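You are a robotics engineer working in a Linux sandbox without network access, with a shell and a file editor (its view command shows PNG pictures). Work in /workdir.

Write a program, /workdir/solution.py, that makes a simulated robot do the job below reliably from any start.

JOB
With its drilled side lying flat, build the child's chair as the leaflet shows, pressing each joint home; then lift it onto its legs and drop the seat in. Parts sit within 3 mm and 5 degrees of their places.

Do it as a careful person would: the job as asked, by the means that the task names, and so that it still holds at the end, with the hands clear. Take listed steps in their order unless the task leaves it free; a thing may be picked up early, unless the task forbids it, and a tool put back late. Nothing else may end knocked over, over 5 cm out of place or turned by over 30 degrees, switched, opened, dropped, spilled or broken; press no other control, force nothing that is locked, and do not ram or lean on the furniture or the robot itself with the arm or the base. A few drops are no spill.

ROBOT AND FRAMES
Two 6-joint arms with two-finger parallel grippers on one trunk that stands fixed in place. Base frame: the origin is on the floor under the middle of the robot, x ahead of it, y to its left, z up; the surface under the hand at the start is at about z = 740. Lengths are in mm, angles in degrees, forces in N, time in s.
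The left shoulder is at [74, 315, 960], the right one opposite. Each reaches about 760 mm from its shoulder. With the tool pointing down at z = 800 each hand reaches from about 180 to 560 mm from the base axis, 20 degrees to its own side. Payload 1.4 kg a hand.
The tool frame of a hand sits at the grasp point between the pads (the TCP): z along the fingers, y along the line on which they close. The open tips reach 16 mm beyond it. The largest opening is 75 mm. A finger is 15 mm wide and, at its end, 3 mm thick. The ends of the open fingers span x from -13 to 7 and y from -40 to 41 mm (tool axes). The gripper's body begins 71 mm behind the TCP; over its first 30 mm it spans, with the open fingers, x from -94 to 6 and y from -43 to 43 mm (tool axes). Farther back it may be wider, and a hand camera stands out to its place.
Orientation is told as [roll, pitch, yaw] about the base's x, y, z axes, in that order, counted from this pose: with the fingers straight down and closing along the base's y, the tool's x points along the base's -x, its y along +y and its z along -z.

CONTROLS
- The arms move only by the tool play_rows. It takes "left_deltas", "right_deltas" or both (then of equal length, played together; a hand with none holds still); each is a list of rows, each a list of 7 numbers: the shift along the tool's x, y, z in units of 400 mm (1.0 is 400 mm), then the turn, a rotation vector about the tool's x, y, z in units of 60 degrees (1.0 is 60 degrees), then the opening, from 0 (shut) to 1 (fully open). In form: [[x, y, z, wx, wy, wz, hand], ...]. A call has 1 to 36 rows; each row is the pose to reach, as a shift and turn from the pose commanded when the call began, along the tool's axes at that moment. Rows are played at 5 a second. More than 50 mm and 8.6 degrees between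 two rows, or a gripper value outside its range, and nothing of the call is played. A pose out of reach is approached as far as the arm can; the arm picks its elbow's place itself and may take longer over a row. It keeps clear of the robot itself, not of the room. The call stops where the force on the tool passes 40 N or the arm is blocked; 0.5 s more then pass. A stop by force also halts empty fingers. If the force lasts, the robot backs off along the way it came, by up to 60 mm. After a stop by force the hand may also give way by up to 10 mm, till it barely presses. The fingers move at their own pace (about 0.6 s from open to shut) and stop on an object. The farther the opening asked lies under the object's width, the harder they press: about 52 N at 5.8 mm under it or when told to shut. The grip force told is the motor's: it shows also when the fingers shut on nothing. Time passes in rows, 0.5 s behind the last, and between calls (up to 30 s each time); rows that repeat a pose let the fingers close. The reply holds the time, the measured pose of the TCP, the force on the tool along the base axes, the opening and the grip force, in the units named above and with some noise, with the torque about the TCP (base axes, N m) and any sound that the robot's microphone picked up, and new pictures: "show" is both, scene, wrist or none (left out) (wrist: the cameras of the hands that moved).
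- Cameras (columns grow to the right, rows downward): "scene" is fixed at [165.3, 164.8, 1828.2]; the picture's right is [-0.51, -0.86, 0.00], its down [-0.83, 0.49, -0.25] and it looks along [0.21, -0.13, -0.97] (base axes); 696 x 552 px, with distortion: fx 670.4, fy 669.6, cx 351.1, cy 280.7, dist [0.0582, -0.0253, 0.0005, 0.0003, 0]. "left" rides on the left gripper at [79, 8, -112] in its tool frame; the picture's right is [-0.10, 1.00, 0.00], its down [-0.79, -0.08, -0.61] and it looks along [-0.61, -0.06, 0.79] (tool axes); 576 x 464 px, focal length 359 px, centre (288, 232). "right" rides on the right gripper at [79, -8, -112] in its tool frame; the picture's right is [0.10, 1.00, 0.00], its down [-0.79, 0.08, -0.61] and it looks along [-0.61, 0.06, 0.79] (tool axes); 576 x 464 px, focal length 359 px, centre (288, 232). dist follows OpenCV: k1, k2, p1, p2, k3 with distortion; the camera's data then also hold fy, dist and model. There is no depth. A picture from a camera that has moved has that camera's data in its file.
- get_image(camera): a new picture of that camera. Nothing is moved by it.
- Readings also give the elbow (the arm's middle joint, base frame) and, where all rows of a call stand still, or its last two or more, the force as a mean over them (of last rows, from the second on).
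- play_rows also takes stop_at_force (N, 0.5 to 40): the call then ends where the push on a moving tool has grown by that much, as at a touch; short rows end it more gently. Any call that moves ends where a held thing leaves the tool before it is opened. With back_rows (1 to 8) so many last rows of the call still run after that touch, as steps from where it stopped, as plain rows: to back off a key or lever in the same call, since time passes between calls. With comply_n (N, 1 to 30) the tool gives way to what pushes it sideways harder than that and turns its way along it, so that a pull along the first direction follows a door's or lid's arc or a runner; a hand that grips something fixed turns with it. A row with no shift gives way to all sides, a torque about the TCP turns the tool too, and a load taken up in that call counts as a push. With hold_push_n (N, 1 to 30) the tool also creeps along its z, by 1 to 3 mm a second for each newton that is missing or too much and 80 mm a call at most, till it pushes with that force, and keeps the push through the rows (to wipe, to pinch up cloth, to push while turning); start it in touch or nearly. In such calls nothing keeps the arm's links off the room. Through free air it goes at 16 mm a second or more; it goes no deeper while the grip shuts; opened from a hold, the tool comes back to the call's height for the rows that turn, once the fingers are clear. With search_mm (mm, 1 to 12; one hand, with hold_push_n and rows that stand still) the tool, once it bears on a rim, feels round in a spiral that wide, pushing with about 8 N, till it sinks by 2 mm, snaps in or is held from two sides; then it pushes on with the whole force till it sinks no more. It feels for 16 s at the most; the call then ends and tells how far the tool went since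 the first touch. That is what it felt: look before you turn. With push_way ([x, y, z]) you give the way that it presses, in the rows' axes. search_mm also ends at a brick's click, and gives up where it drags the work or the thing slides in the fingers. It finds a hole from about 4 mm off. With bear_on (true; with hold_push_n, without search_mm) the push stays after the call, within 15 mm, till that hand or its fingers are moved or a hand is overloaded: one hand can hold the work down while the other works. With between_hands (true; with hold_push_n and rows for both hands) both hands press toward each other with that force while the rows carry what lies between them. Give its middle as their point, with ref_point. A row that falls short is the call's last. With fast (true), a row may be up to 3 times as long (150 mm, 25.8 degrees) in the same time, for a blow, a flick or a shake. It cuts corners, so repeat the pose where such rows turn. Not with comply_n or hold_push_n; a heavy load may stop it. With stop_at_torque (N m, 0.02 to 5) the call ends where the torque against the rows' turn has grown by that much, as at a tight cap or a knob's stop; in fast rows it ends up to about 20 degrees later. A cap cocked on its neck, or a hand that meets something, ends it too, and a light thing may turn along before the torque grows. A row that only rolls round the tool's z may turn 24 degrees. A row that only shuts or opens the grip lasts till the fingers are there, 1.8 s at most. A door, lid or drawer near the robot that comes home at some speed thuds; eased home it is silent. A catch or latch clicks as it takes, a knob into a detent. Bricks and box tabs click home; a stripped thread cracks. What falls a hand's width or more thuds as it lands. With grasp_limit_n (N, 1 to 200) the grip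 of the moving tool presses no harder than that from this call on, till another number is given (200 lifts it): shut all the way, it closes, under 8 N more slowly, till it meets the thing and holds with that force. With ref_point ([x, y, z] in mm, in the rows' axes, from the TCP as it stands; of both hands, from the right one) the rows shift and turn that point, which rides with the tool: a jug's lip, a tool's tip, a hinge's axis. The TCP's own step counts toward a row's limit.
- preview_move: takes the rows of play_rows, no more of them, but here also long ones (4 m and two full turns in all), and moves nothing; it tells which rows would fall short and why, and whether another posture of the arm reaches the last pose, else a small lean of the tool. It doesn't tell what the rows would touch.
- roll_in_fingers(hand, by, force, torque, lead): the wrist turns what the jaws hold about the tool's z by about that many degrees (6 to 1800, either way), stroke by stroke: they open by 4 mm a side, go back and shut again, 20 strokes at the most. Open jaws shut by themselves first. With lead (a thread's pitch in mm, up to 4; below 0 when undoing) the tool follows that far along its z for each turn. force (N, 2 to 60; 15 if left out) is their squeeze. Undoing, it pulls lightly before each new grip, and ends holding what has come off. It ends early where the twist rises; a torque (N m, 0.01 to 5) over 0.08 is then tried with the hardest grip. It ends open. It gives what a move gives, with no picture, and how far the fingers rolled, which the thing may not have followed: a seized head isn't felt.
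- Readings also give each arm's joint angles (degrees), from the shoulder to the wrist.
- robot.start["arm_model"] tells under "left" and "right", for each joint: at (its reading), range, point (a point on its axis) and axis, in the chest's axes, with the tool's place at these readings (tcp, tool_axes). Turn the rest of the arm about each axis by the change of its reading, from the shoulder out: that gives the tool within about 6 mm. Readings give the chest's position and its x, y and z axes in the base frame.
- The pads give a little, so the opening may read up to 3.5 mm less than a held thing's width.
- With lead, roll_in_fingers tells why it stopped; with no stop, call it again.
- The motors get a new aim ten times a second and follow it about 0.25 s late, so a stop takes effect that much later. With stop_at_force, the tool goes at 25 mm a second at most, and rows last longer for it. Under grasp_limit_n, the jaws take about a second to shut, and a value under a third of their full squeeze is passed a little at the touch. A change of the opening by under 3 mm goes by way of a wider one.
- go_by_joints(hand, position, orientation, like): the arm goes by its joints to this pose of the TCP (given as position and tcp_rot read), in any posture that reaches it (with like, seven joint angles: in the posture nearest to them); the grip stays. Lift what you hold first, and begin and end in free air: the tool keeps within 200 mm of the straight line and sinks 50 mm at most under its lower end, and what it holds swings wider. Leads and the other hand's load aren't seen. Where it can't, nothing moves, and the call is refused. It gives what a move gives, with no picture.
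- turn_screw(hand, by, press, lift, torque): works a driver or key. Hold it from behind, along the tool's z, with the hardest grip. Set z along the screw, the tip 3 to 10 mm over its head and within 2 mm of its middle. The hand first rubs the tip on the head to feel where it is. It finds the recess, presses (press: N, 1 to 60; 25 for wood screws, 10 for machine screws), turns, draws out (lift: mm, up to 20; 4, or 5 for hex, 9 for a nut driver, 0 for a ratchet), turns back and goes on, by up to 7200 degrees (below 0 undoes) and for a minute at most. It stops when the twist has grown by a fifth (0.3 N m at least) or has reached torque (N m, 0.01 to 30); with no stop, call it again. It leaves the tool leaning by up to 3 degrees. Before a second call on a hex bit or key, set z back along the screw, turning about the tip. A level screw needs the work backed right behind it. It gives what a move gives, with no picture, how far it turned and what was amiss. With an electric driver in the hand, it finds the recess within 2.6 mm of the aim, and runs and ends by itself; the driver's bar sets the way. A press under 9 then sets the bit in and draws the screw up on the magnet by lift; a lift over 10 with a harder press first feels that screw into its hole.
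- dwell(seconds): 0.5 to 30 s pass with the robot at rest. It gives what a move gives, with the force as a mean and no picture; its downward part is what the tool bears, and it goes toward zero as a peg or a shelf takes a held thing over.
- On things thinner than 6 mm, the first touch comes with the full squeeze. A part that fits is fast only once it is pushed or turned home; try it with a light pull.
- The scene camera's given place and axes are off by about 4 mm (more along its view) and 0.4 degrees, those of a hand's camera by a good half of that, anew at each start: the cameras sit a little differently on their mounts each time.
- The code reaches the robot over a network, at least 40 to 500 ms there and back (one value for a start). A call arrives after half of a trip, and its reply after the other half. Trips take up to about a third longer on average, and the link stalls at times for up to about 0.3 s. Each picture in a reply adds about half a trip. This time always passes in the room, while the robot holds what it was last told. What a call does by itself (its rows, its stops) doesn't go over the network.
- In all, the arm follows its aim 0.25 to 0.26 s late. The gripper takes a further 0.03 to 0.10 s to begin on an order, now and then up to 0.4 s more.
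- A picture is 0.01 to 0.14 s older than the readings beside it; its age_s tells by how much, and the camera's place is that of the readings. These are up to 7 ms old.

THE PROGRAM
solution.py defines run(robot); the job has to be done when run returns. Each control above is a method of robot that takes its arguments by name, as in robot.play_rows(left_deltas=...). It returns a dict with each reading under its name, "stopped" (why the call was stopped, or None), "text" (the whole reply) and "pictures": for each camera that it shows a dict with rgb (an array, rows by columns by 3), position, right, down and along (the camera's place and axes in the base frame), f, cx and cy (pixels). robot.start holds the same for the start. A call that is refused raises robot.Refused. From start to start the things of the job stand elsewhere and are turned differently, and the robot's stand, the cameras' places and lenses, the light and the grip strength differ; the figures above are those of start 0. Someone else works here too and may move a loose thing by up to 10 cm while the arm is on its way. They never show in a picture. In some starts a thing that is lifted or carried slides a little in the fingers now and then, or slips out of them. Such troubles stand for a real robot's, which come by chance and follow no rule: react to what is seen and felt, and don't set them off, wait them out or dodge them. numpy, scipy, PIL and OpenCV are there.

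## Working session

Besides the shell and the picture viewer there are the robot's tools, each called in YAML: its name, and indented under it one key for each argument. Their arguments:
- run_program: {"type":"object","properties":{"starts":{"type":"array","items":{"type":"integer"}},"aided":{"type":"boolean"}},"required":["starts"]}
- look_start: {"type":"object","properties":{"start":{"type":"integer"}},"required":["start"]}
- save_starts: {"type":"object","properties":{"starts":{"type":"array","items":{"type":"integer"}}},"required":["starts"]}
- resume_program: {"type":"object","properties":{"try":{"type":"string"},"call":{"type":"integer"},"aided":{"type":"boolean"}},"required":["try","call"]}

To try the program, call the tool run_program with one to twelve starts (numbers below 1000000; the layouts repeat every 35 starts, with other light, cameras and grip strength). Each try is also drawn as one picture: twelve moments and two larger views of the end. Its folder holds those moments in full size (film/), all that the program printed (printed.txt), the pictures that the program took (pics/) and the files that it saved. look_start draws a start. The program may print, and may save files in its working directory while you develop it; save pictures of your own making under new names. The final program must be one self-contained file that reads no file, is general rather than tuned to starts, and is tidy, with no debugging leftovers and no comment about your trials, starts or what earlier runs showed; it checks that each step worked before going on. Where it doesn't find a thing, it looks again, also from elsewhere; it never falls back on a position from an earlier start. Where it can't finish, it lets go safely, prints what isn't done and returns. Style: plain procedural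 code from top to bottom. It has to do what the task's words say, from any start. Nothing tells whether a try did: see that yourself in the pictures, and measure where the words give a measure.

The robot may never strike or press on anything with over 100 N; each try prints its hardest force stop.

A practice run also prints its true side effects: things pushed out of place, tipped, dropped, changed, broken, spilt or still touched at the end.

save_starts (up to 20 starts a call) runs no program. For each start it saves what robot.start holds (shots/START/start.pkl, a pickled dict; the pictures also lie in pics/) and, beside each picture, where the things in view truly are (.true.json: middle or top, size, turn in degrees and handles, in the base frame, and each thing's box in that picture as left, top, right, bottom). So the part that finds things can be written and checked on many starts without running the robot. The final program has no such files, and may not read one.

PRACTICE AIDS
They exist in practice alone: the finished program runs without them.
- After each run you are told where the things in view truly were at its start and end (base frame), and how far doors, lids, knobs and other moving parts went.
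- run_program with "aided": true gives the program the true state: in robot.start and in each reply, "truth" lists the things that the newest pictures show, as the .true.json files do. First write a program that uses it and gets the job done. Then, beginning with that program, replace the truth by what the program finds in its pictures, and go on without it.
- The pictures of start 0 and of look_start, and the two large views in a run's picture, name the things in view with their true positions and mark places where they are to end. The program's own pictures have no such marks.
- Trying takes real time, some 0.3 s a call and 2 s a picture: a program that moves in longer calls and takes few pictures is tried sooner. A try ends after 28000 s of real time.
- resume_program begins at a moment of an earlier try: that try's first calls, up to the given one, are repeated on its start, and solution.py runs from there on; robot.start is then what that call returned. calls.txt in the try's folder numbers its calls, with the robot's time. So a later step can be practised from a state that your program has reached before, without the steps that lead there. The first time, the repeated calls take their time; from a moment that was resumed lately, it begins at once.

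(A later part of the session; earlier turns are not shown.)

View /workdir/v/m.png

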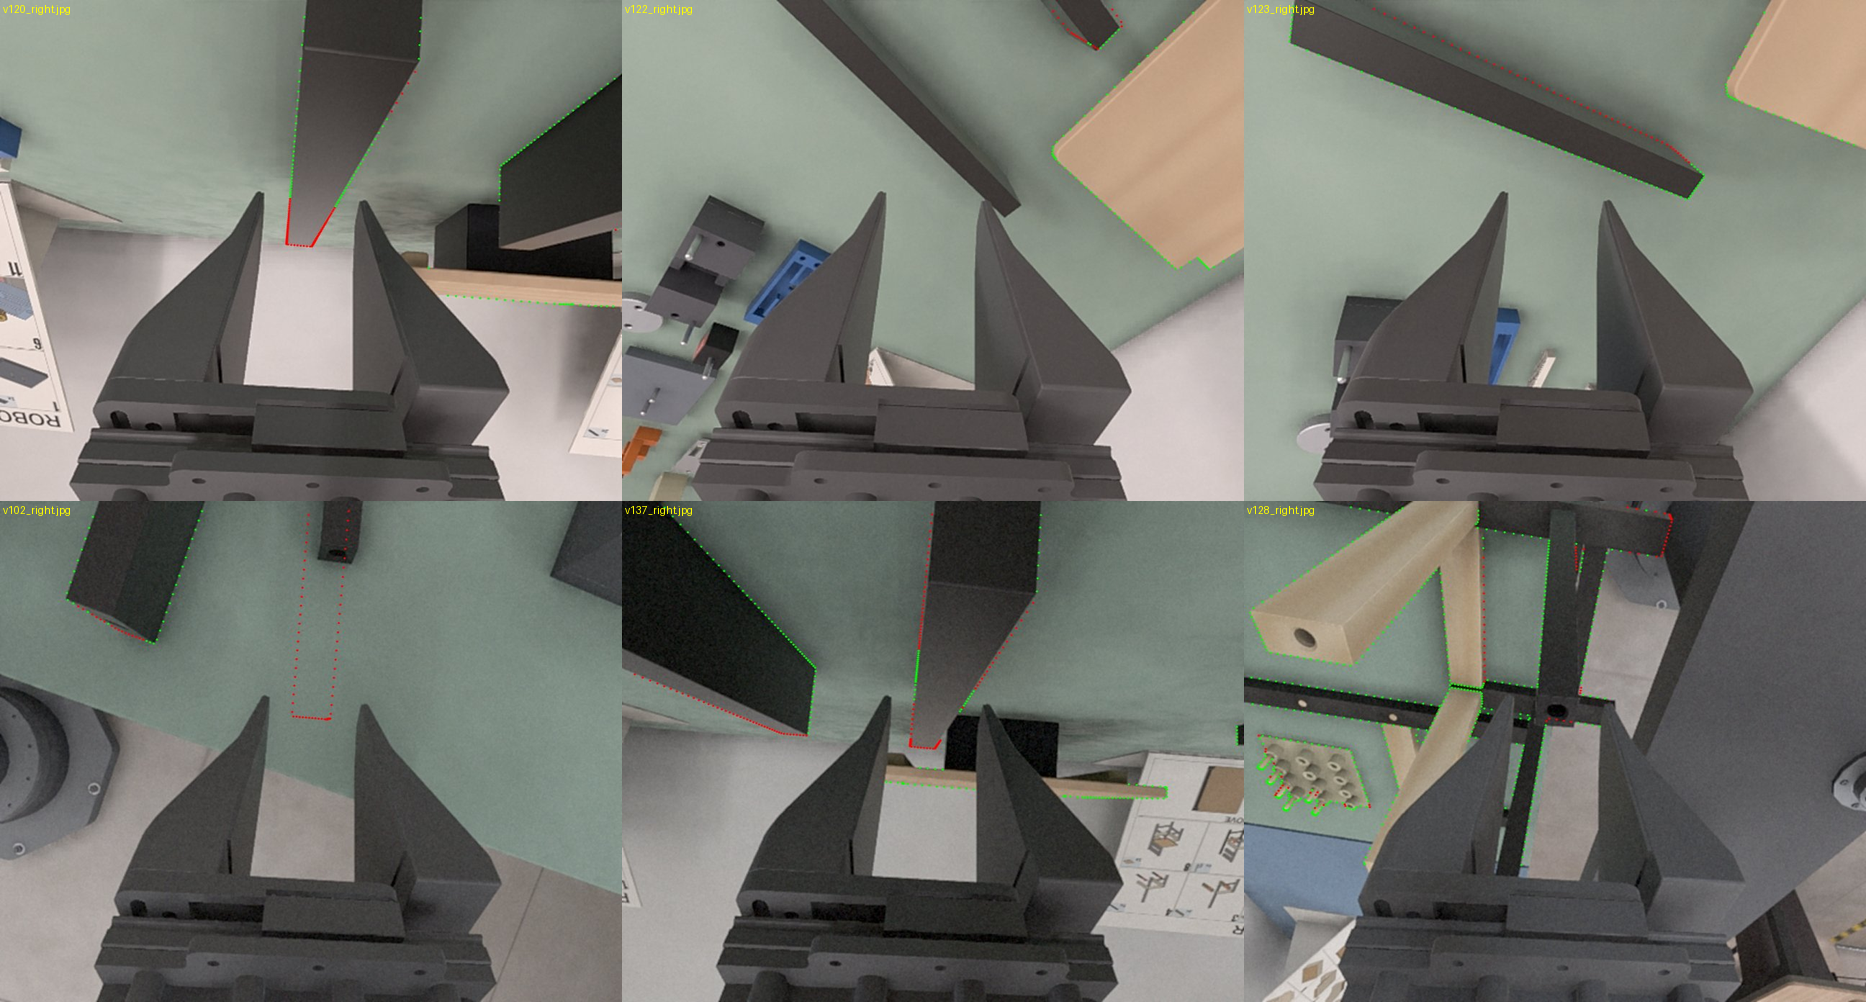

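```bash
cd /workdir && grep -v " ease " runs/021_start16/notes.txt | grep -B24 -A22 "dowel 0 does not" | cut -c1-230; echo ......;  awk '/STEP fit_rail \(2/{p=1} p' runs/021_start16/notes.txt | grep -v -E " ease |cand" | cut -c1-230 | head -150
```

```text
[128s c31] look [-2.15 -0.76 -0.87] [1.25 0.8  1.04] |dowel 0 T[559, -62, 781] y-120 t0 d[-0.9  0.8  1.1] |lower T[392, 35, 749] y-90 t0 d[-0.3 -0.3 -0. ]
[130s c32]   view 30 left 6 dowel 0:0.86
[130s c32] look [0.43 1.37 3.86] [1.19 0.75 0.97] |dowel 0 T[562, -60, 786] y-120 t0 d[-1.4  1.   0.8] |lower T[392, 35, 749] y-90 t0 d[-0.2 -0.3 -0. ]
[132s c33]   view 31 left 6 dowel 0:0.86
[132s c33] look [-1.26  1.07 -3.27] [1.13 0.71 0.93] |dowel 0 T[560, -61, 778] y-119 t0 d[-0.8  1.6  1.6] |lower T[392, 35, 749] y-90 t0 d[-0.2 -0.3 -0.1]
[135s c34]   view 32 left 6 dowel 0:0.86
[135s c34] look [-0.49 -1.37 -1.56] [1.08 0.68 0.88] |dowel 0 T[561, -63, 780] y-119 t0 d[-1.1  1.3  1.3] |lower T[392, 35, 749] y-90 t0 d[-0.2 -0.3 -0.1]
[138s c35] entered [ 4.27 -4.29 15.73] |dowel 0 T[564, -67, 778] y-120 t1 d[0.4 2.7 1.6]
[140s c36]   view 33 left 6 dowel 0:0.86
[140s c36] look [2.97 0.89 3.1 ] [1.04 0.66 0.85] |dowel 0 T[565, -61, 784] y-119 t0 d[-1.7  1.6  2. ] |lower T[392, 35, 749] y-90 t0 d[-0.1 -0.4 -0.1]
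[143s c37]   view 34 left 6 dowel 0:0.86
[143s c37] look [-2.6   1.96 -3.78] [1.01 0.63 0.82] |dowel 0 T[560, -60, 777] y-119 t0 d[-2.   1.5  2.1] |lower T[392, 35, 749] y-90 t0 d[-0.1 -0.4 -0.1]
[145s c38]   view 35 left 6 dowel 0:0.85
[145s c38] look [-1.21 -1.35  0.71] [0.97 0.62 0.79] |dowel 0 T[561, -63, 782] y-120 t0 d[-1.6  1.3  1.6] |lower T[392, 35, 749] y-90 t0 d[-0.  -0.4 -0.1]
[147s c39]   view 36 left 6 dowel 0:0.85
[147s c39] look [-0.51  0.38  1.57] [0.95 0.6  0.77] |dowel 0 T[562, -62, 782] y-119 t0 d[-1.9  2.1  2.5] |lower T[392, 35, 749] y-90 t0 d[-0.  -0.4 -0.1]
[150s c40] entered [ 6.07 -5.14 15.96] |dowel 0 T[567, -68, 778] y-120 t2 d[-0.7  2.9  1.8]
[153s c41]   view 37 left 6 dowel 0:0.85
[153s c41] look [ 1.18 -0.59  2.47] [0.93 0.59 0.75] |dowel 0 T[563, -63, 783] y-119 t0 d[-1.3  2.1  2.3] |lower T[392, 35, 749] y-90 t0 d[-0.1 -0.4 -0.1]
[155s c42]   view 38 left 6 dowel 0:0.86
[155s c42] look [ 1.75 -1.63  3.32] [0.91 0.57 0.72] |dowel 0 T[564, -64, 784] y-120 t1 d[-1.8  2.1  2.2] |lower T[392, 35, 749] y-90 t0 d[-0.  -0.4 -0.1]
[157s c43]   view 39 left 6 dowel 0:0.85
[157s c43] look [-0.88  0.23 -1.89] [0.89 0.57 0.71] |dowel 0 T[562, -62, 779] y-120 t0 d[-2.3  1.9  2. ] |lower T[392, 35, 749] y-90 t0 d[-0.  -0.4 -0.1]
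[160s c44] entered [ 2.15 -3.27 14.14] |dowel 0 T[564, -65, 777] y-119 t1 d[-1.4  1.6  1. ]
[160s c44] SETBACK fit_dowel (5, False) dowel 0 does not go home
[160s c44] CHECKPOINT setback
[166s c46]   view 40 left 13 dowel 0:0.97
[170s c47]   view 41 left 12 dowel 0:0.92
[170s c47] look [0.67 0.74 0.89] [0.92 0.15 0.69] |dowel 0 T[551, 333, 786] y-90 t1 d[-1.5  1.   1. ] |-
[173s c48]   view 42 left 13 dowel 0:0.95
[173s c48] look [-0.21  0.6  -2.38] [0.85 0.14 0.65] |dowel 0 T[550, 333, 783] y-90 t1 d[-1.3  0.7  0.7] |-
[176s c49] entered [-0.81 -0.23  4.89] |dowel 0 T[549, 332, 769] y-90 t1 d[-1.1  0.9  1. ]
[178s c50] entered [-0.18 -0.24  0.34] |dowel 0 T[550, 332, 765] y-90 t0 d[-1.6  0.9  0.4]
[182s c52] REVIEW []
[186s c54]   view 43 scene 22 
[186s c54] plan dowel 0 left 0.7 [ 0.57  0.   -0.82] [-4.59  0.   24.55] [  6.  37. 106.   0.   6.   3.] [-36.  66.  51.  26.  -0.  -7.]
[190s c55]   view 44 left 14 
[194s c56]   view 45 left 13 tray:0.56
[194s c56] doubt [1.05 0.3  0.54]
[198s c58] grasped dowel 0 6.5 |dowel 0 T[550, 332, 765] y-90 t1 d[-0.3  1.   0.2]
[200s c59]   view 46 left 13 dowel 0:1.00
[200s c59] lifted |dowel 0 T[549, 332, 804] y-90 t1 d[0.7 1.5 0.3] [544.42 333.73 829.45] [-0.1 -0.1 -1.3] (array([ 9.55, -0.34, 23.48]), np.float64(0.01417176))
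[204s c60]   view 47 left 6 dowel 0:0.97
[207s c61]   view 48 left 6 dowel 0:0.85
[207s c61] look [-0.69  0.28 -2.34] [1.52 0.97 1.25] |dowel 0 T[564, -65, 779] y-120 t0 d[-0.6  1.2  1.5] |lower T[396, 32, 749] y-90 t0 d[ 0.1  0.1 -0.1]
[210s c62] entered [ 4.95 -3.94 14.81] |dowel 0 T[569, -69, 778] y-120 t2 d[-0.5  1.4  0.7]
[213s c63]   view 49 left 6 dowel 0:0.86
......
[590s c200] STEP fit_rail (2,)
[590s c200] plan rail 2 right 1.01 [1. 0. 0.] [-11.   0.   0.] [  7.  42. 101.  39.   1.   8.] [-31.  35. 113.  34.   2. -42.]
[604s c201]   view 112 right 6 
[606s c202]   view 113 right 6 
[606s c202] doubt [0.42 0.12 0.32]
[611s c204] grasped rail 2 16.9 |rail 2 T[398, -253, 749] y-92 t90 d[-0.2 -0.9 -0. ]
[613s c205]   view 114 right 6 rail 2:1.00 rail 3:0.59
[613s c205] lifted |rail 2 T[396, -253, 785] y-92 t90 d[ 0.3 -0.5 -0. ] [ 396.17 -253.42  795.89] [-0.2 -0.3 -1.5] (array([-0.05,  0.15, 10.97]), np.float64(0.384912))
[618s c206]   view 115 right 4 rail 2:1.00
[618s c206] hover [-39.34   0.89  -2.77  -0.03   0.17   0.13] |rail 2 T[315, -492, 788] y-81 t90 d[ 0.7 -0.5  0.3]
[624s c208] down [-0.38  0.09 -0.98 -0.11 -0.24  0.05] |rail 2 T[313, -491, 749] y-81 t90 d[ 0.8 -1.   0.4]
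[627s c210]   view 116 right 4 
[627s c210] plan rail 2 right 0.82 [ 0.82  0.   -0.57] [-11.   0.  90.] [76. 31. 78. 50. 52. 61.] [-79.  31. 146.   4. -33.  90.]
[636s c211]   view 117 right 1 rail 2:0.07
[636s c211] SETBACK fit_rail (2,) rail 2 is not where it was
[636s c211] CHECKPOINT setback
[636s c211] REVIEW ['rail 2']
[642s c213]   view 118 scene 20 rail 2:0.46
[646s c214]   view 119 right 3 seat:0.54 rail 4:0.66
[652s c215]   view 120 right 2 rail 4:0.55
[652s c215] found again rail 2 True [ 313.87 -491.75  748.98] [ 389.6  -496.39  749.  ] |rail 2 T[389, -496, 749] y-79 t90 d[ 0.6 -0.4  0. ]
[652s c215] plan rail 2 right 1.18 [0. 1. 0.] [ -0. -11.  50.] [-30.  41. 103.  38.   2. -42.] [-36.  29. 124.  29.   2. -67.]
[664s c216]   view 121 right 4 
[666s c217]   view 122 right 4 
[666s c217] doubt [0.19 0.12 0.43]
[671s c219] grasped rail 2 16.9 |rail 2 T[389, -496, 749] y-79 t90 d[ 0.7 -0.9  0. ]
[673s c220]   view 123 right 4 rail 2:0.74
[673s c220] lifted |rail 2 T[387, -495, 785] y-79 t90 d[ 1.  -1.1 -0.1] [ 338.   -505.67  795.98] [-1.7  0.2 -1.8] (array([-51.07,   0.03,  10.41]), np.float64(0.384912))
[676s c221]   view 124 right 4 rail 2:1.00
[676s c221] hover [  1.72 -36.87  -0.5    0.58  -0.08  -0.29] |rail 2 T[309, -485, 786] y-61 t90 d[ 0.4 -0.2 -0.1]
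[682s c223] down [0.66 0.06 0.15 0.18 0.01 0.03] |rail 2 T[309, -486, 750] y-62 t90 d[ 0.4 -0.4 -1.1]
[685s c225]   view 125 right 6 
[685s c225] plan rail 2 right 0.87 [ 0.    0.82 -0.57] [ -0. -11.  90.] [ 53.  16. 105.  13. -32. -26.] [-78.  39. 125.  29. -31.  69.]
[701s c227]   view 126 right 1 
[704s c228]   view 127 right 1 
[704s c228] doubt [0.39 0.26 0.61]
[708s c230] grasped rail 2 17.2 |rail 2 T[308, -485, 749] y-62 t90 d[ 2.2 -0.7  0. ]
[711s c231]   view 128 right 1 rail 2:1.00
[711s c231] lifted |rail 2 T[309, -485, 798] y-62 t90 d[ 0.5 -0.5  0.3] [ 231.26 -528.06  809.24] [-0.4  0.1 -2.5] (array([68.12, -0.07, 61.08]), np.float64(0.384912))
[733s c234]   view 129 right 2 rail 2:0.82
[740s c235]   view 130 left 13 rail 2:0.95
[743s c236]   view 131 right 3 rail 2:0.76
[743s c237]   view 132 left 11 rail 4:0.68 rail 2:0.98
[743s c237] look [-0.67  0.16 -0.15] [0.23 0.65 0.36] |rail 2 T[280, 130, 899] y-177 t0 d[-0.   0.5 -0.1] |lower T[401, 40, 749] y-87 t0 d[-0.4 -0.   0.2]
[746s c238] entered [-1.24 -1.1   8.57] |rail 2 T[281, 128, 884] y-178 t0 d[-1.4  0.8 -0.3]
[748s c239] entered [-0.82 -0.53 -1.37] |rail 2 T[281, 129, 874] y-177 t0 d[-1.   0.3 -0.3]
[754s c241]    >> heard: snap
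[754s c241] press 8 [1.02 0.92 7.04] [281.07 117.96 955.22]
[759s c244]   view 133 right 5 
[759s c244] left ['snap'] [-0.22 -0.03 -0.    0.    0.   -1.28] |rail 2 T[281, 129, 868] y-177 t0 d[-0.6  1.2  0.1] |lower T[401, 39, 749] y-87 t0 d[-0.7  1.   0.2]
[759s c244] CHECKPOINT fit_rail
[759s c244] STEP fit_rail (3,)
[759s c244] plan rail 3 right 1.72 [ 0.71  0.   -0.71] [-11.   0.  60.] [ 73.   9. 125.  42.  45. -98.] [ 19.  26. 148. -37.   9.   8.]
[772s c246]   view 134 right 9 rail 5:0.63 dowel 0:0.54
[775s c247]   view 135 right 9 seat:0.61 rail 5:0.70 dowel 0:0.54
[775s c247] doubt [0.39 0.13 0.23]
[779s c249] grasped rail 3 16.9 |rail 3 T[454, -199, 749] y-83 t90 d[ 1.2 -0.2 -0. ]
[784s c251]   view 136 right 9 rail 5:0.63 rail 3:0.58 dowel 0:0.65
[784s c251] SLID rail 3
[784s c251]   view 137 right 9 rail 5:0.63 rail 3:0.70 dowel 0:0.65
[784s c251] lifted |rail 3 T[447, -199, 803] y-83 t91 d[ -0.5  -1.5 -18.9] [ 388.8  -206.06  814.17] [-1.1  0.  -2.1] (array([-32.67,  -0.27,  50.82]), np.float64(0.384912))
[800s c253]   view 138 right 7 rail 3:0.57
[800s c253] SLID rail 3
[800s c253]   view 139 right 7 rail 3:0.93
[800s c254]   view 140 scene 17 
[808s c255]   view 141 right 7 rail 3:1.00
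[808s c256]   view 142 scene 18 rail 3:1.00
[808s c256] look [-0.22 -0.   -1.24] [4.26 3.99 0.63] |rail 3 T[291, -63, 898] y78 t1 d[-0.7  1.   0. ] |lower T[401, 39, 749] y-87 t0 d[-0.4  0.3  0.2]
[811s c257] entered [-0.37  0.61  9.31] |rail 3 T[291, -63, 885] y78 t1 d[-0.7  1.2 -0.4]
[813s c258] entered [1.22 1.08 2.28] |rail 3 T[292, -62, 878] y78 t1 d[-1.1  0.8 -0.4]
[815s c259] entered [-0.56  0.05 -3.29] |rail 3 T[291, -63, 872] y78 t1 d[-1.1  0.7 -0. ]
[819s c261]   view 143 right 7 
[819s c261] left [] [  0.17  -0.36   0.23   0.17   0.11 -15.82] |rail 3 T[293, -63, 869] y78 t0 d[-0.5  0.1 -0.4] |lower T[402, 40, 749] y-87 t0 d[-0.8  0.1  0.2]
[819s c261] plan rail 3 right 0.29 [ 0.34  0.   -0.94] [  0.   0. 102.] [47. 10. 95. 66. 17. 56.] [47.  8. 98. 61. 14. 40.]
[827s c262]   view 144 right 9 
[830s c263]   view 145 right 9 
[830s c263] doubt [0.7  0.18 0.55]
[835s c265] grasped rail 3 17.1 |rail 3 T[293, -63, 869] y78 t0 d[-0.1 -0.  -0.2]
[839s c267]   view 146 right 11 rail 1:0.66 rail 3:1.00
[839s c267] twisted [-0.24  0.63  5.29 -0.01 -0.12  0.37] |rail 3 T[292, -62, 874] y94 t0 d[ 0.  -0.  -0.3] |lower T[402, 40, 749] y-87 t0 d[-0.5 -0.4  0.2]
[844s c269]    >> heard: snap
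[844s c269] press 12 [ 1.32  1.57 12.06] [290.96 -62.72 967.91]
[849s c272]   view 147 right 12 
[849s c272] left ['snap'] [-0.1  -0.2  -0.1   0.02 -0.02  0.1 ] |rail 3 T[293, -63, 868] y93 t0 d[-1.   0.1  0.3] |lower T[402, 40, 749] y-87 t0 d[-0.7 -0.4  0.2]
[849s c272] CHECKPOINT fit_rail
[849s c272] STEP fit_rail (5,)
[849s c272] plan rail 5 right 0.41 [1. 0. 0.] [0. 0. 0.] [-0. 46. 91. 45.  1. -6.] [ 19.  27. 127.  28.   1. -68.]
[860s c273]   view 148 right 4 
[863s c274]   view 149 right 4 
[863s c274] doubt [0.6  0.12 0.3 ]
[868s c276] grasped rail 5 17.4 |rail 5 T[428, -307, 764] y-86 t90 d[ 0.9 -0.7 -0. ]
[870s c277]   view 150 right 4 rail 5:1.00
[870s c277] lifted |rail 5 T[428, -307, 801] y-86 t90 d[ 0.6 -0.3 -0.1] [ 429.14 -307.31  802.2 ] [ 0.6  0.5 -1.5] (array([0.73, 0.4 , 1.39]), np.float64(1.026432))
[876s c278]   view 151 right 2 rail 5:1.00
[876s c278] hover [-38.21   2.01  -0.     0.35  -0.09   0.01] |rail 5 T[334, -249, 802] y-5 t90 d[0.1 0.6 0.2]
[881s c280] down [-1.33 -0.11  0.23 -0.15  0.07  0.04] |rail 5 T[332, -248, 765] y-4 t90 d[-0.  -0.5  0.3]
[884s c282]   view 152 right 2 
[884s c282] plan rail 5 right 1.62 [ 0.97  0.   -0.26] [0. 0. 0.] [ 24.  41. 110. -45.  -8.  -3.] [ -6.  27. 134.  22. -14.  86.]
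[893s c283]   view 153 right 2 
[896s c284]   view 154 right 2 
[896s c284] doubt [0.39 5.14 0.37]
[896s c285]   view 155 scene 18 
[896s c285] doubt2 [0.14 1.05 0.37]
[903s c288] grasped rail 5 17.4 |rail 5 T[331, -248, 764] y-4 t90 d[ 1.  -1.4 -0. ]
[905s c289]   view 156 right 2 rail 5:1.00
[905s c289] lifted |rail 5 T[328, -248, 811] y-4 t90 d[ 0.9 -0.8  0.5] [ 328.66 -249.46  811.86] [-0.1  0.1 -2.8] (array([0.49, 0.65, 0.49]), np.float64(1.026432))
[915s c291]   view 157 right 1 rail 5:0.98
[921s c292]   view 158 left 7 rail 5:0.72
[924s c293]   view 159 right 2 rail 5:0.98
[924s c294]   view 160 left 7 rail 5:0.67
[924s c294] look [ 0.14 -1.16  1.75] [0.55 0.97 0.45] |rail 5 T[577, -44, 901] y124 t0 d[-2.4 -1.8  0.1] |lower T[402, 40, 749] y-87 t0 d[-1.  -0.1  0.2]
[926s c295]   view 161 right 2 rail 5:1.00
[926s c296]   view 162 left 7 rail 5:0.68
[926s c296] look [ 0.61  0.01 -0.93] [0.51 0.89 0.37] |rail 5 T[577, -44, 899] y124 t0 d[-2.  -1.  -0.6] |lower T[402, 40, 749] y-87 t0 d[-1.  -0.   0.2]
[930s c297] entered [ 5.52  1.51 18.12] |rail 5 T[580, -43, 894] y124 t2 d[-2.8 -0.9 -0.6]
[932s c298]   view 163 right 3 rail 5:1.00
[932s c299]   view 164 left 7 rail 5:0.67
[932s c299] look [-0.33 -0.01 -3.3 ] [0.48 0.82 0.34] |rail 5 T[578, -44, 896] y124 t1 d[-2.6 -0.5  0. ] |lower T[402, 40, 749] y-87 t0 d[-1.   0.   0.2]
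[935s c300] entered [ 6.05  2.64 18.68] |rail 5 T[580, -42, 894] y125 t2 d[-2.3 -0.9 -0. ]
[938s c301]   view 165 right 2 rail 5:1.00
[938s c302]   view 166 left 7 rail 5:0.67
[938s c302] look [-0.47 -0.68  0.4 ] [0.46 0.79 0.34] |rail 5 T[576, -44, 900] y125 t0 d[-1.8 -1.5 -0.3] |lower T[402, 40, 749] y-87 t0 d[-1.   0.1  0.2]
[941s c303] entered [ 4.61  2.21 18.39] |rail 5 T[579, -42, 894] y125 t1 d[-2.  -1.2 -0.3]
[944s c304]   view 167 right 3 rail 5:1.00
[944s c305]   view 168 left 7 rail 5:0.62
[944s c305] look [-1.96  0.9   1.01] [0.46 0.76 0.34] |rail 5 T[575, -42, 901] y125 t0 d[-2.4 -2.  -0.6] |lower T[402, 40, 749] y-87 t0 d[-1.   0.1  0.2]
[946s c306]   view 169 right 2 rail 5:1.00
[946s c307]   view 170 left 7 rail 5:0.65
[946s c307] look [0.6  0.78 0.6 ] [0.34 0.58 0.31] |rail 5 T[577, -42, 900] y125 t0 d[-1.5 -1.8 -0. ] |lower T[402, 40, 749] y-87 t0 d[-1.   0.1  0.2]
[949s c308] entered [ 7.09  2.51 18.47] |rail 5 T[581, -43, 894] y125 t2 d[-2.4  0.1 -0.2]
[949s c308] SETBACK fit_rail (5,) rail 5 does not go home
[949s c308] CHECKPOINT setback
[964s c311]   view 171 right 2 rail 5:1.00
[964s c311] hover [-36.5    2.21  -0.64  -0.36  -0.65   0.09] |rail 5 T[334, -249, 799] y-4 t90 d[0.3 0.1 1.5]
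[970s c313] down [-1.45  0.61 -0.36  0.13  0.03  0.08] |rail 5 T[332, -250, 765] y-4 t90 d[0.7 0.9 0.4]
[973s c315]   view 172 right 2 
[973s c315] REVIEW []
[978s c317]   view 173 scene 18 
[978s c317] plan rail 5 right 2.18 [ 0.97  0.   -0.26] [  0.   0. -30.] [ 19.  48. 106. -45. -28.  -9.] [ -0.  27. 134.  21. -14.  92.]
[983s c318]   view 174 right 2 
[986s c319]   view 175 right 2 rail 4:0.14
[986s c319] doubt [0.26 3.08 0.38]
[986s c320]   view 176 scene 18 
[986s c320] doubt2 [0.14 0.95 0.38]
[992s c323] grasped rail 5 17.4 |rail 5 T[333, -250, 764] y-4 t90 d[ 0.3 -1.  -0. ]
[995s c324]   view 177 right 2 rail 5:1.00
[995s c324] lifted |rail 5 T[331, -250, 812] y-4 t90 d[ 0.5 -0.8  0.4] [ 333.7  -220.18  812.35] [-0.3  0.4 -1.6] (array([-29.5 ,   0.01,  -8.14]), np.float64(1.026432))
[1005s c326]   view 178 right 8 rail 5:1.00
[1011s c327]   view 179 left 7 rail 5:0.98
[1014s c328]   view 180 right 10 upper:0.33 rail 5:1.00
```

```bash
cd /workdir; awk '/c328\]/{p=1} p' runs/021_start16/notes.txt | grep -v -E " ease |cand" | cut -c1-210 | grep -v -E "view .*(1.00|0.9.)$" | head -190
```

```text
[1014s c329] look [-0.7   1.37  0.79] [0.4  0.45 0.76] |rail 5 T[574, -45, 899] y138 t0 d[0.1 0.6 1.1] |lower T[402, 40, 749] y-87 t0 d[-0.3 -0.1  0.2]
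[1017s c331] look [0.44 1.1  0.24] [0.36 0.39 0.7 ] |rail 5 T[576, -46, 899] y138 t0 d[-0.6  1.2  0.5] |lower T[402, 40, 749] y-87 t0 d[-0.3 -0.1  0.2]
[1019s c333] look [1.28 0.66 2.2 ] [0.34 0.36 0.66] |rail 5 T[576, -47, 901] y138 t0 d[-0.   1.8  0.5] |lower T[402, 40, 749] y-87 t0 d[-0.3 -0.1  0.1]
[1022s c335] look [-1.01 -0.53 -0.71] [0.32 0.35 0.62] |rail 5 T[575, -47, 898] y138 t0 d[-0.6  0.7  0.6] |lower T[402, 40, 749] y-87 t0 d[-0.3 -0.1  0.1]
[1026s c336] entered [-0.73 -0.23  8.58] |rail 5 T[574, -46, 883] y138 t0 d[ 0.3 -0.   0.9]
[1028s c337] entered [-0.07  0.02 -0.53] |rail 5 T[574, -46, 874] y138 t0 d[0.7 0.4 0.8]
[1032s c339]   view 188 right 11 seat:0.67 upper:0.66
[1032s c339] left [] [ 0.12 -0.21  0.    0.14  0.02 44.59] |rail 5 T[575, -47, 869] y138 t0 d[-0.   0.2 -0.7] |lower T[402, 40, 749] y-87 t0 d[-0.5 -0.6  0.1]
[1032s c339] plan rail 5 left 0.98 [-0.   -0.94 -0.34] [  0.   0. 102.] [-31.  33.  90. -16.  13.   2.] [-21.  52.  52.  23.  61.  34.]
[1043s c341]   view 189 left 1 
[1045s c342]   view 190 left 1 
[1045s c342] doubt [0.52 0.62 0.19]
[1050s c344] grasped rail 5 47.5 |rail 5 T[575, -47, 869] y138 t0 d[-0.3  0.7  0.1]
[1057s c346] twisted [-0.76 -0.61  9.79 -0.09 -0.39 -0.64] |rail 5 T[574, -48, 877] y93 t0 d[-0.1  1.   1.1] |lower T[401, 38, 749] y-87 t0 d[0.3 1.4 0.2]
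[1062s c348]    >> heard: snap
[1062s c348] press 12 [ 1.8  -0.78  9.88] [574.32 -45.59 963.95]
[1068s c351]   view 192 left 1 
[1068s c351] left ['snap'] [-0.02  0.01  0.14  0.    0.02 -0.  ] |rail 5 T[573, -47, 868] y93 t0 d[0.9 1.5 0.5] |lower T[400, 39, 749] y-87 t0 d[0.4 0.9 0.2]
[1068s c351] CHECKPOINT fit_rail
[1068s c351] STEP fit_rail (4,)
[1068s c351] REVIEW ['rail 4']
[1074s c353]   view 193 scene 17 
[1078s c354]   view 194 right 1 
[1084s c355]   view 195 right 2 rail 4:0.55
[1084s c355] found again rail 4 True [ 424.84 -393.48  763.87] [ 424.73 -393.66  764.  ] |rail 4 T[424, -393, 764] y-87 t90 d[ 0.7 -0.7 -0. ]
[1084s c355] plan rail 4 right 2.61 [ 0.71  0.   -0.71] [0. 0. 0.] [ 13.  49.  80.  43. -44. 102.] [-18.  28. 140. -30. -14. -17.]
[1094s c356]   view 196 right 3 rail 4:0.48
[1094s c356] SETBACK fit_rail (4,) rail 4 is not where it was
[1094s c356] CHECKPOINT setback
[1097s c357] REVIEW ['rail 4']
[1101s c359]   view 197 scene 17 
[1105s c360]   view 198 right 1 
[1110s c361]   view 199 right 2 rail 4:0.61
[1110s c361] found again rail 4 True [ 424.85 -393.45  764.  ] [ 424.7  -392.76  764.  ] |rail 4 T[424, -393, 764] y-87 t90 d[0.7 0.2 0. ]
[1110s c361] plan rail 4 right 2.8 [ 0.71  0.   -0.71] [0. 0. 0.] [ 13.  49.  80.  43. -44. 102.] [-18.  28. 140. -30. -14. -17.]
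[1124s c363]   view 200 right 2 rail 4:0.47
[1124s c363] SETBACK fit_rail (4,) rail 4 is not where it was
[1124s c363] CHECKPOINT setback
[1128s c364] REVIEW ['rail 4']
[1131s c366]   view 201 scene 17 
[1135s c367]   view 202 right 1 
[1141s c368]   view 203 right 2 rail 4:0.49
[1141s c368] found again rail 4 False [ 424.79 -393.5   764.  ] [ 424.91 -393.02  764.  ] |rail 4 T[424, -393, 764] y-87 t90 d[ 0.9 -0.   0. ]
[1144s c369]   view 204 right 1 
[1152s c370]   view 205 right 2 
[1152s c370] found again rail 4 True [ 424.79 -393.5   764.  ] [ 424.62 -393.54  763.99] |rail 4 T[424, -393, 764] y-87 t90 d[ 0.6 -0.5 -0. ]
[1152s c370] plan rail 4 right 0.44 [1. 0. 0.] [0. 0. 0.] [-12.  47.  89.  46.   1. -16.] [ 16.  40. 102.  39.   1. -75.]
[1162s c371]   view 206 right 2 
[1164s c372]   view 207 right 2 
[1164s c372] doubt [0.76 0.13 0.36]
[1171s c375] grasped rail 4 17.4 |rail 4 T[424, -394, 764] y-87 t90 d[ 0.7  0.6 -0. ]
[1173s c376] lifted |rail 4 T[423, -394, 801] y-87 t90 d[ 0.1  0.8 -0.1] [ 422.19 -393.38  800.51] [-1.6  0.3 -2.3] (array([-0.72,  0.34, -0.34]), np.float64(1.026432))
[1178s c377] hover [-36.69  -0.72   0.47   0.88  -0.09  -0.23] |rail 4 T[423, -244, 800] y-2 t90 d[0.4 0.2 0.7]
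[1184s c379] down [-0.09 -0.35  0.89  0.07 -0.03  0.04] |rail 4 T[424, -244, 764] y-1 t90 d[-0.3 -0.2  0.1]
[1187s c381]   view 210 right 3 
[1187s c381] plan rail 4 right 1.87 [ 0.91  0.   -0.42] [ 0.  0. 60.] [ 20.  23. 111. -10. -38. -23.] [-17.  47. 100.  42. -23.  71.]
[1196s c382]   view 211 right 1 
[1199s c383]   view 212 right 1 
[1199s c383] doubt [0.14 0.25 0.44]
[1204s c385] grasped rail 4 17.4 |rail 4 T[422, -244, 764] y-1 t90 d[ 1.3 -0.9 -0. ]
[1206s c386] lifted |rail 4 T[420, -244, 810] y-1 t90 d[ 0.4 -0.4  0.7] [ 419.19 -305.17  809.22] [ 0.   1.  -1.6] (array([55.45,  1.23, 24.73]), np.float64(1.026432))
[1226s c391] look [-0.59  2.68  3.41] [0.26 0.6  0.28] |rail 4 T[489, -50, 902] y153 t0 d[0.2 0.8 0.5] |lower T[400, 39, 749] y-87 t0 d[0.2 0.5 0.1]
[1229s c393] look [ 2.33 -2.2  -0.31] [0.23 0.5  0.24] |rail 4 T[492, -55, 898] y152 t0 d[0.1 1.2 0.8] |lower T[400, 39, 749] y-87 t0 d[0.2 0.5 0. ]
[1232s c395] look [-1.88  0.74 -0.01] [0.22 0.45 0.22] |rail 4 T[489, -52, 899] y153 t0 d[0.  0.8 0.1] |lower T[400, 39, 749] y-87 t0 d[0.3 0.5 0. ]
[1234s c397] look [ 1.43 -0.49 -0.12] [0.21 0.41 0.2 ] |rail 4 T[492, -53, 899] y152 t0 d[-0.6  1.  -0. ] |lower T[400, 39, 749] y-87 t0 d[0.3 0.5 0. ]
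[1237s c399] look [-0.03 -0.65 -1.06] [0.2  0.38 0.19] |rail 4 T[491, -53, 897] y153 t0 d[-0.5  0.9  1. ] |lower T[400, 39, 749] y-87 t0 d[0.3 0.5 0. ]
[1240s c400] entered [ 1.49 -0.94  8.14] |rail 4 T[491, -52, 883] y152 t0 d[ 0.6 -0.5  0.2]
[1243s c401] entered [ 0.69  0.61 -3.02] |rail 4 T[492, -52, 872] y152 t0 d[-0.9  1.   0.1]
[1246s c403]   view 226 right 11 
[1246s c403] left [] [-0.67 -1.78  0.51  0.65 -0.8  59.18] |rail 4 T[491, -52, 869] y152 t0 d[-1.2 -1.6 -0.4] |lower T[400, 39, 749] y-87 t0 d[0.4 0.4 0. ]
[1246s c403] plan rail 4 right 1.3 [ 0.5   0.   -0.87] [  0.   0. 102.] [ 26.  37.  59.  59. -17. -33.] [32. 38. 59. 59. 15. 25.]
[1257s c405]   view 227 right 11 
[1260s c406]   view 228 right 10 
[1260s c406] doubt [0.43 0.84 0.37]
[1264s c408] grasped rail 4 17.4 |rail 4 T[491, -52, 869] y152 t0 d[-0.6  0.5  0.1]
[1272s c410]   view 229 right 5 lower:0.17 rail 4:1.00 rail 5:0.49
[1272s c410] twisted [0.07 0.14 3.81 0.01 0.1  0.23] |rail 4 T[490, -52, 872] y93 t0 d[ 0.1  0.6 -0.1] |lower T[400, 39, 749] y-87 t0 d[-0.1  0.6  0.1]
[1278s c412]    >> heard: snap
[1278s c412] press 12 [ 2.68  1.75 11.19] [489.23 -52.18 966.99]
[1283s c415]   view 230 right 5 
[1283s c415] left ['snap'] [ 0.03 -0.23  0.01  0.03  0.   -0.21] |rail 4 T[490, -52, 868] y93 t0 d[0.4 0.6 0.1] |lower T[400, 39, 749] y-87 t0 d[0.5 1.2 0.1]
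[1283s c415] CHECKPOINT fit_rail
[1283s c415] STEP fit_dowel (5, True)
[1283s c415] plan dowel 6 left 1.88 [ 0.82  0.   -0.57] [-6.55  0.   22.59] [21. 47. 98. -9. 42. 34.] [-32.  38.  66.  19.  11.   3.]
[1293s c417]   view 231 left 9 seat:0.66 tray:0.60
[1298s c418]   view 232 left 9 upper:0.63 tray:0.52
[1298s c418] doubt [0.29 0.17 0.14]
[1306s c422] grasped dowel 6 6.5 |dowel 6 T[594, 397, 765] y-90 t1 d[-0.8  0.7  0.2]
[1308s c423]   view 233 left 9 tray:0.53 dowel 6:0.79
[1308s c423] lifted |dowel 6 T[593, 396, 804] y-90 t1 d[-0.6  2.3  0.9] [587.62 401.74 828.24] [-0.1  0.2 -2. ] (array([15.57, -1.49, 18.54]), np.float64(0.01417176))
[1314s c424]   view 234 left 4 dowel 6:0.85
[1317s c425]   view 235 left 4 dowel 6:0.85
[1317s c425] look [-1.83  1.66 -3.57] [1.   0.98 0.42] |dowel 6 T[572, -47, 999] y-102 t0 d[0.1 1.3 0.8] |rail 5 T[573, -48, 868] y93 t0 d[1.  0.9 0.3]
[1319s c426]   view 236 left 4 dowel 6:0.87
[1319s c426] look [ 1.46 -2.9   3.95] [0.81 0.78 0.33] |dowel 6 T[575, -51, 1007] y-102 t0 d[0.6 1.  0.2] |rail 5 T[573, -48, 868] y93 t0 d[1.1 0.9 0.3]
[1321s c427]   view 237 left 4 dowel 6:0.83
[1321s c427] look [1.9  1.37 0.03] [0.72 0.72 0.3 ] |dowel 6 T[575, -47, 1003] y-102 t0 d[0.4 0.9 0.3] |rail 5 T[573, -48, 868] y93 t0 d[0.7 0.6 0.3]
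[1324s c428]   view 238 left 4 dowel 6:0.82
[1324s c428] look [-1.22  2.24 -1.63] [0.67 0.67 0.28] |dowel 6 T[572, -46, 1001] y-102 t1 d[0.3 0.4 0.6] |rail 5 T[573, -48, 868] y93 t0 d[0.6 0.4 0.3]
[1326s c429]   view 239 left 4 dowel 6:0.85
[1326s c429] look [ 0.24 -0.81  1.99] [0.63 0.64 0.26] |dowel 6 T[574, -49, 1005] y-102 t0 d[-0.2  0.6  0.3] |rail 5 T[573, -48, 868] y93 t0 d[0.7 0.4 0.3]
[1329s c430] entered [-0.36 -0.26 15.12] |dowel 6 T[573, -48, 987] y-102 t0 d[0.3 0.1 0.4]
[1331s c431] entered [-0.21 -0.68 -1.07] |dowel 6 T[574, -48, 971] y-102 t0 d[-0.5 -0.3  0.2]
[1334s c432] press 8 [-1.06  0.61  6.01] [568.48 -43.25 990.35]
[1340s c435]   view 240 left 4 rail 5:0.66 dowel 6:0.42
[1340s c435] placed 0.42 |dowel 6 T[574, -48, 971] y-102 t0 d[-0.1  0.5  1.3] |lower T[400, 39, 749] y-87 t0 d[0.9 0.8 0.1]
[1340s c435] CHECKPOINT fit_dowel
[1340s c435] STEP fit_dowel (4, True)
[1340s c435] plan dowel 7 left 1.17 [ 0.71  0.   -0.71] [-5.66  0.   23.66] [ 15.  44. 100. -11.   2.  -2.] [-44.  34.  64.  39. -19. -26.]
[1345s c436]   view 241 left 6 tray:0.69
[1349s c437]   view 242 left 6 tray:0.63
[1349s c437] doubt [0.39 0.17 0.16]
[1353s c439] grasped dowel 7 6.5 |dowel 7 T[594, 427, 765] y-90 t0 d[-0.2  2.4  0.3]
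[1355s c440] lifted |dowel 7 T[593, 427, 805] y-90 t0 d[-0.1  1.7  0.9] [586.78 427.12 830.48] [-0.2 -0.7 -1. ] (array([12.73,  0.09, 22.  ]), np.float64(0.01417176))
[1365s c442] look [-1.57 -1.63 -0.6 ] [0.94 0.31 0.43] |dowel 7 T[489, -55, 1002] y-118 t0 d[-0.   1.3  0.6] |rail 4 T[491, -52, 868] y93 t0 d[-0.6  0.1  0.2]
[1367s c443] look [0.97 2.92 0.18] [0.84 0.31 0.42] |dowel 7 T[492, -49, 1003] y-117 t0 d[-1.3 -0.2  0.4] |rail 4 T[491, -52, 868] y93 t0 d[-1.  -0.1  0.2]
[1370s c444] look [-0.02  0.65  1.67] [0.78 0.27 0.39] |dowel 7 T[490, -52, 1004] y-118 t0 d[0.1 0.5 0.9] |rail 4 T[491, -52, 868] y93 t0 d[-0.8 -0.1  0.2]
[1372s c445] entered [ 2.22 -0.74 17.42] |dowel 7 T[493, -53, 989] y-118 t1 d[-0.8  0.4  0.6]
[1375s c446] entered [ 2.34 -1.12  1.1 ] |dowel 7 T[493, -53, 973] y-118 t1 d[-0.7  0.   0.3]
[1378s c447] press 8 [ 1.71 -1.64  8.26] [485.33 -51.12 992.46]
[1383s c450]   view 248 left 4 rail 5:0.54
[1383s c450] placed 1.0 |dowel 7 T[493, -54, 971] y-118 t0 d[-1.1  1.   0.8] |lower T[403, 38, 749] y-87 t0 d[-0.1  1.1  0.1]
[1383s c450] CHECKPOINT fit_dowel
[1383s c450] STEP fit_dowel (1, True)
[1383s c450] plan dowel 8 left 1.12 [ 0.57  0.   -0.82] [-4.59  0.   24.55] [ 5. 54. 73. 15.  5.  2.] [-49.  21.  80.  42.  -1.  -8.]
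[1389s c451]   view 249 left 6 tray:0.54
[1393s c452]   view 250 left 6 tray:0.51
[1393s c452] doubt [0.37 0.14 0.19]
[1397s c454] grasped dowel 8 6.5 |dowel 8 T[639, 332, 765] y-90 t0 d[-0.2  1.5  0.3]
[1400s c455] lifted |dowel 8 T[638, 332, 802] y-90 t1 d[-1.   1.6  0.8] [632.74 333.69 826.95] [ 0.8  1.1 -2.5] (array([ 9.73, -0.11, 22.29]), np.float64(0.01417176))
[1408s c457]   view 253 left 8 dowel 8:0.73
[1408s c457] look [ 0.36 -1.06 -1.21] [0.86 1.   0.81] |dowel 8 T[379, -59, 1007] y-132 t2 d[ 1.  -1.5 -5.1] |rail 1 T[380, -60, 868] y93 t0 d[-0.3  0.8  0.1]
[1410s c458]   view 254 left 8 dowel 8:0.82
[1410s c458] look [-0.82 -0.09  1.43] [0.85 0.96 0.78] |dowel 8 T[378, -59, 1009] y-132 t2 d[ 0.9 -0.6 -4.5] |rail 1 T[380, -60, 868] y93 t0 d[-0.2  0.8  0.1]
[1413s c459] entered [ 0.77 -1.22 15.86] |dowel 8 T[380, -59, 993] y-132 t1 d[ 0.5 -1.5 -5.1]
[1416s c460] entered [ 1.05 -1.47 -1.7 ] |dowel 8 T[380, -60, 975] y-132 t2 d[ 0.8 -0.8 -4.6]
[1419s c461] press 8 [ 1.08 -1.53  7.78] [376.32 -55.8  993.1 ]
[1424s c464]   view 255 left 8 
[1424s c464] placed None |dowel 8 T[379, -59, 971] y-132 t0 d[ 0.  -0.2  1.1] |lower T[403, 38, 749] y-87 t0 d[-0.8  0.5 -0. ]
[1424s c464] CHECKPOINT fit_dowel
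[1424s c464] STEP fit_dowel (3, True)
[1424s c464] plan dowel 9 left 0.99 [ 0.57  0.   -0.82] [-4.59  0.   24.55] [ 8. 55. 71. 17.  7.  5.] [-55.  10.  93.  40.  13.  12.]
[1429s c465]   view 256 left 5 tray:0.70
[1433s c466]   view 257 left 5 tray:0.58
[1433s c466] doubt [0.32 0.14 0.19]
[1438s c468] grasped dowel 9 6.5 |dowel 9 T[639, 363, 765] y-90 t1 d[0.6 2.6 0.3]
[1440s c469] lifted |dowel 9 T[637, 363, 803] y-90 t1 d[-0.3  1.5  0.4] [633.24 364.39 827.92] [-0.3  0.4 -1. ] (array([10.45,  0.52, 22.28]), np.float64(0.01417176))
[1450s c471] look [ 1.58 -1.51 -0.39] [0.31 0.96 0.73] |dowel 9 T[293, -61, 1006] y-162 t2 d[ 0.5 -4.  -3.5] |rail 3 T[293, -64, 868] y93 t0 d[-0.8  0.4 -0.1]
[1452s c472] look [-1.37 -0.07  0.55] [0.28 0.87 0.68] |dowel 9 T[290, -60, 1007] y-162 t2 d[ 0.9 -3.7 -3.6] |rail 3 T[293, -64, 868] y93 t0 d[-0.6  0.4 -0.2]
[1454s c473] look [0.   0.64 0.59] [0.26 0.81 0.65] |dowel 9 T[292, -60, 1007] y-162 t2 d[ 0.2 -2.9 -3.6] |rail 3 T[293, -64, 868] y93 t0 d[-0.7  0.4 -0.2]
[1457s c474] entered [ 0.15 -0.63 22.16] |dowel 9 T[292, -60, 998] y-162 t2 d[ 0.3 -4.  -4. ]
[1460s c475] entered [ 0.61 -2.08 21.61] |dowel 9 T[293, -61, 998] y-162 t1 d[-0.5 -4.  -4.6]
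[1462s c476] entered [ 1.63 -3.7  19.18] |dowel 9 T[294, -63, 996] y-163 t1 d[-0.4 -3.5 -5. ]
[1464s c477] look [-0.59  0.85 -0.03] [0.26 0.78 0.63] |dowel 9 T[291, -60, 1006] y-162 t3 d[ 0.6 -2.8 -3.2] |rail 3 T[293, -64, 868] y93 t0 d[-0.6  0.4 -0.2]
[1466s c478] look [-0.27 -0.13 -0.39] [0.24 0.74 0.61] |dowel 9 T[292, -61, 1006] y-163 t3 d[ 0.  -2.8 -3.6] |rail 3 T[293, -64, 868] y93 t0 d[-0.7  0.4 -0.2]
[1469s c479] entered [ 0.49 -3.11 18.46] |dowel 9 T[293, -64, 994] y-162 t2 d[-0.2 -2.4 -3.7]
[1472s c480] entered [ 0.45 -2.94  1.49] |dowel 9 T[293, -64, 977] y-163 t2 d[-0.2 -2.4 -3.7]
[1474s c481] press 8 [ 1.03 -2.84  6.44] [291.22 -59.81 994.16]
[1480s c484]   view 265 left 5 
[1480s c484] placed 1.0 |dowel 9 T[292, -63, 971] y-162 t0 d[-0.2  0.4  0.4] |lower T[402, 39, 749] y-87 t0 d[ 0.4  0.1 -0.2]
[1480s c484] CHECKPOINT fit_dowel
[1480s c484] STEP fit_dowel (0, True)
[1480s c484] plan dowel 10 left 0.99 [ 0.57  0.   -0.82] [-4.59  0.   24.55] [10. 56. 69. 17. -1. -7.] [-30.  -7. 111.  40.  -6. -14.]
[1486s c485]   view 266 left 3 
[1489s c486]   view 267 left 3 
[1489s c486] doubt [0.33 0.17 0.2 ]
[1495s c489] grasped dowel 10 6.5 |dowel 10 T[639, 396, 765] y-90 t0 d[0.5 2.5 0.3]
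[1498s c490] lifted |dowel 10 T[637, 396, 802] y-90 t1 d[-0.1  2.2  0. ] [633.73 397.43 827.12] [-0.4 -0.2 -0.8] (array([10.76,  0.54, 22.54]), np.float64(0.01417176))
[1502s c491]   view 269 left 11 dowel 10:0.84
[1506s c492]   view 270 left 11 dowel 10:0.68
[1506s c492] look [-0.58 -1.3   0.94] [0.81 0.34 0.57] |dowel 10 T[368, 132, 1004] y-121 t0 d[ 0.6  0.2 -0.3] |rail 0 T[370, 133, 868] y88 t0 d[-0.8  0.3 -0.3]
[1508s c493]   view 271 left 11 dowel 7:0.69 dowel 10:0.58
[1508s c493] SLID dowel 10
[1508s c493]   view 272 left 11 dowel 7:0.69 dowel 10:0.74
[1508s c493] look [ 1.27 -0.09  2.65] [2.94 1.14 1.33] |dowel 10 T[370, 134, 1003] y-121 t1 d[ 0.1 -0.6  2.5] |rail 0 T[370, 133, 868] y88 t0 d[-0.9  0.2 -0.2]
[1511s c494]   view 273 left 11 dowel 10:0.50
[1511s c494] SLID dowel 10
[1511s c494]   view 274 left 11 dowel 10:0.67
[1511s c494] look [-1.01  1.48  3.09] [5.26 1.87 2.15] |dowel 10 T[368, 135, 1000] y-121 t0 d[ 0.2 -0.2  5.9] |rail 0 T[370, 133, 868] y88 t0 d[-0.9  0.2 -0.2]
[1515s c495]   view 275 left 11 dowel 7:0.69 dowel 10:0.60
[1515s c495] look [ 1.    0.43 -0.95] [4.66 1.71 1.22] |dowel 10 T[369, 134, 997] y-122 t0 d[ 1.4 -0.4  4.9] |rail 0 T[370, 133, 868] y88 t0 d[-0.9  0.2 -0.2]
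[1518s c496] entered [ 1.45 -0.18 16.31] |dowel 10 T[369, 133, 983] y-121 t1 d[1.5 0.1 5.2]
[1521s c497] entered [ 1.92 -0.24  7.76] |dowel 10 T[369, 133, 975] y-121 t2 d[1.6 0.3 4.6]
[1523s c498] entered [ 2.02 -0.74  6.65] |dowel 10 T[369, 133, 974] y-121 t2 d[ 1.6 -0.2  4.5]
[1526s c499]   view 276 left 11 dowel 10:0.43
[1526s c499] SLID dowel 10
[1526s c499]   view 277 left 11 dowel 10:0.62
[1526s c499] look [ 7.27 -3.19 -1.31] [3.57 1.46 2.67] |dowel 10 T[368, 133, 998] y-121 t1 d[ 4.6 -1.8  3.2] |rail 0 T[370, 133, 868] y88 t0 d[-0.9  0.2 -0.2]
[1531s c500]   view 278 left 10 dowel 10:0.75
[1531s c500] look [-0.96  1.12  0.78] [2.37 0.99 2.54] |dowel 10 T[365, 136, 1001] y-121 t10 d[ 2.8 -1.5  2.6] |rail 0 T[370, 133, 868] y88 t0 d[-0.9  0.1 -0.1]
```

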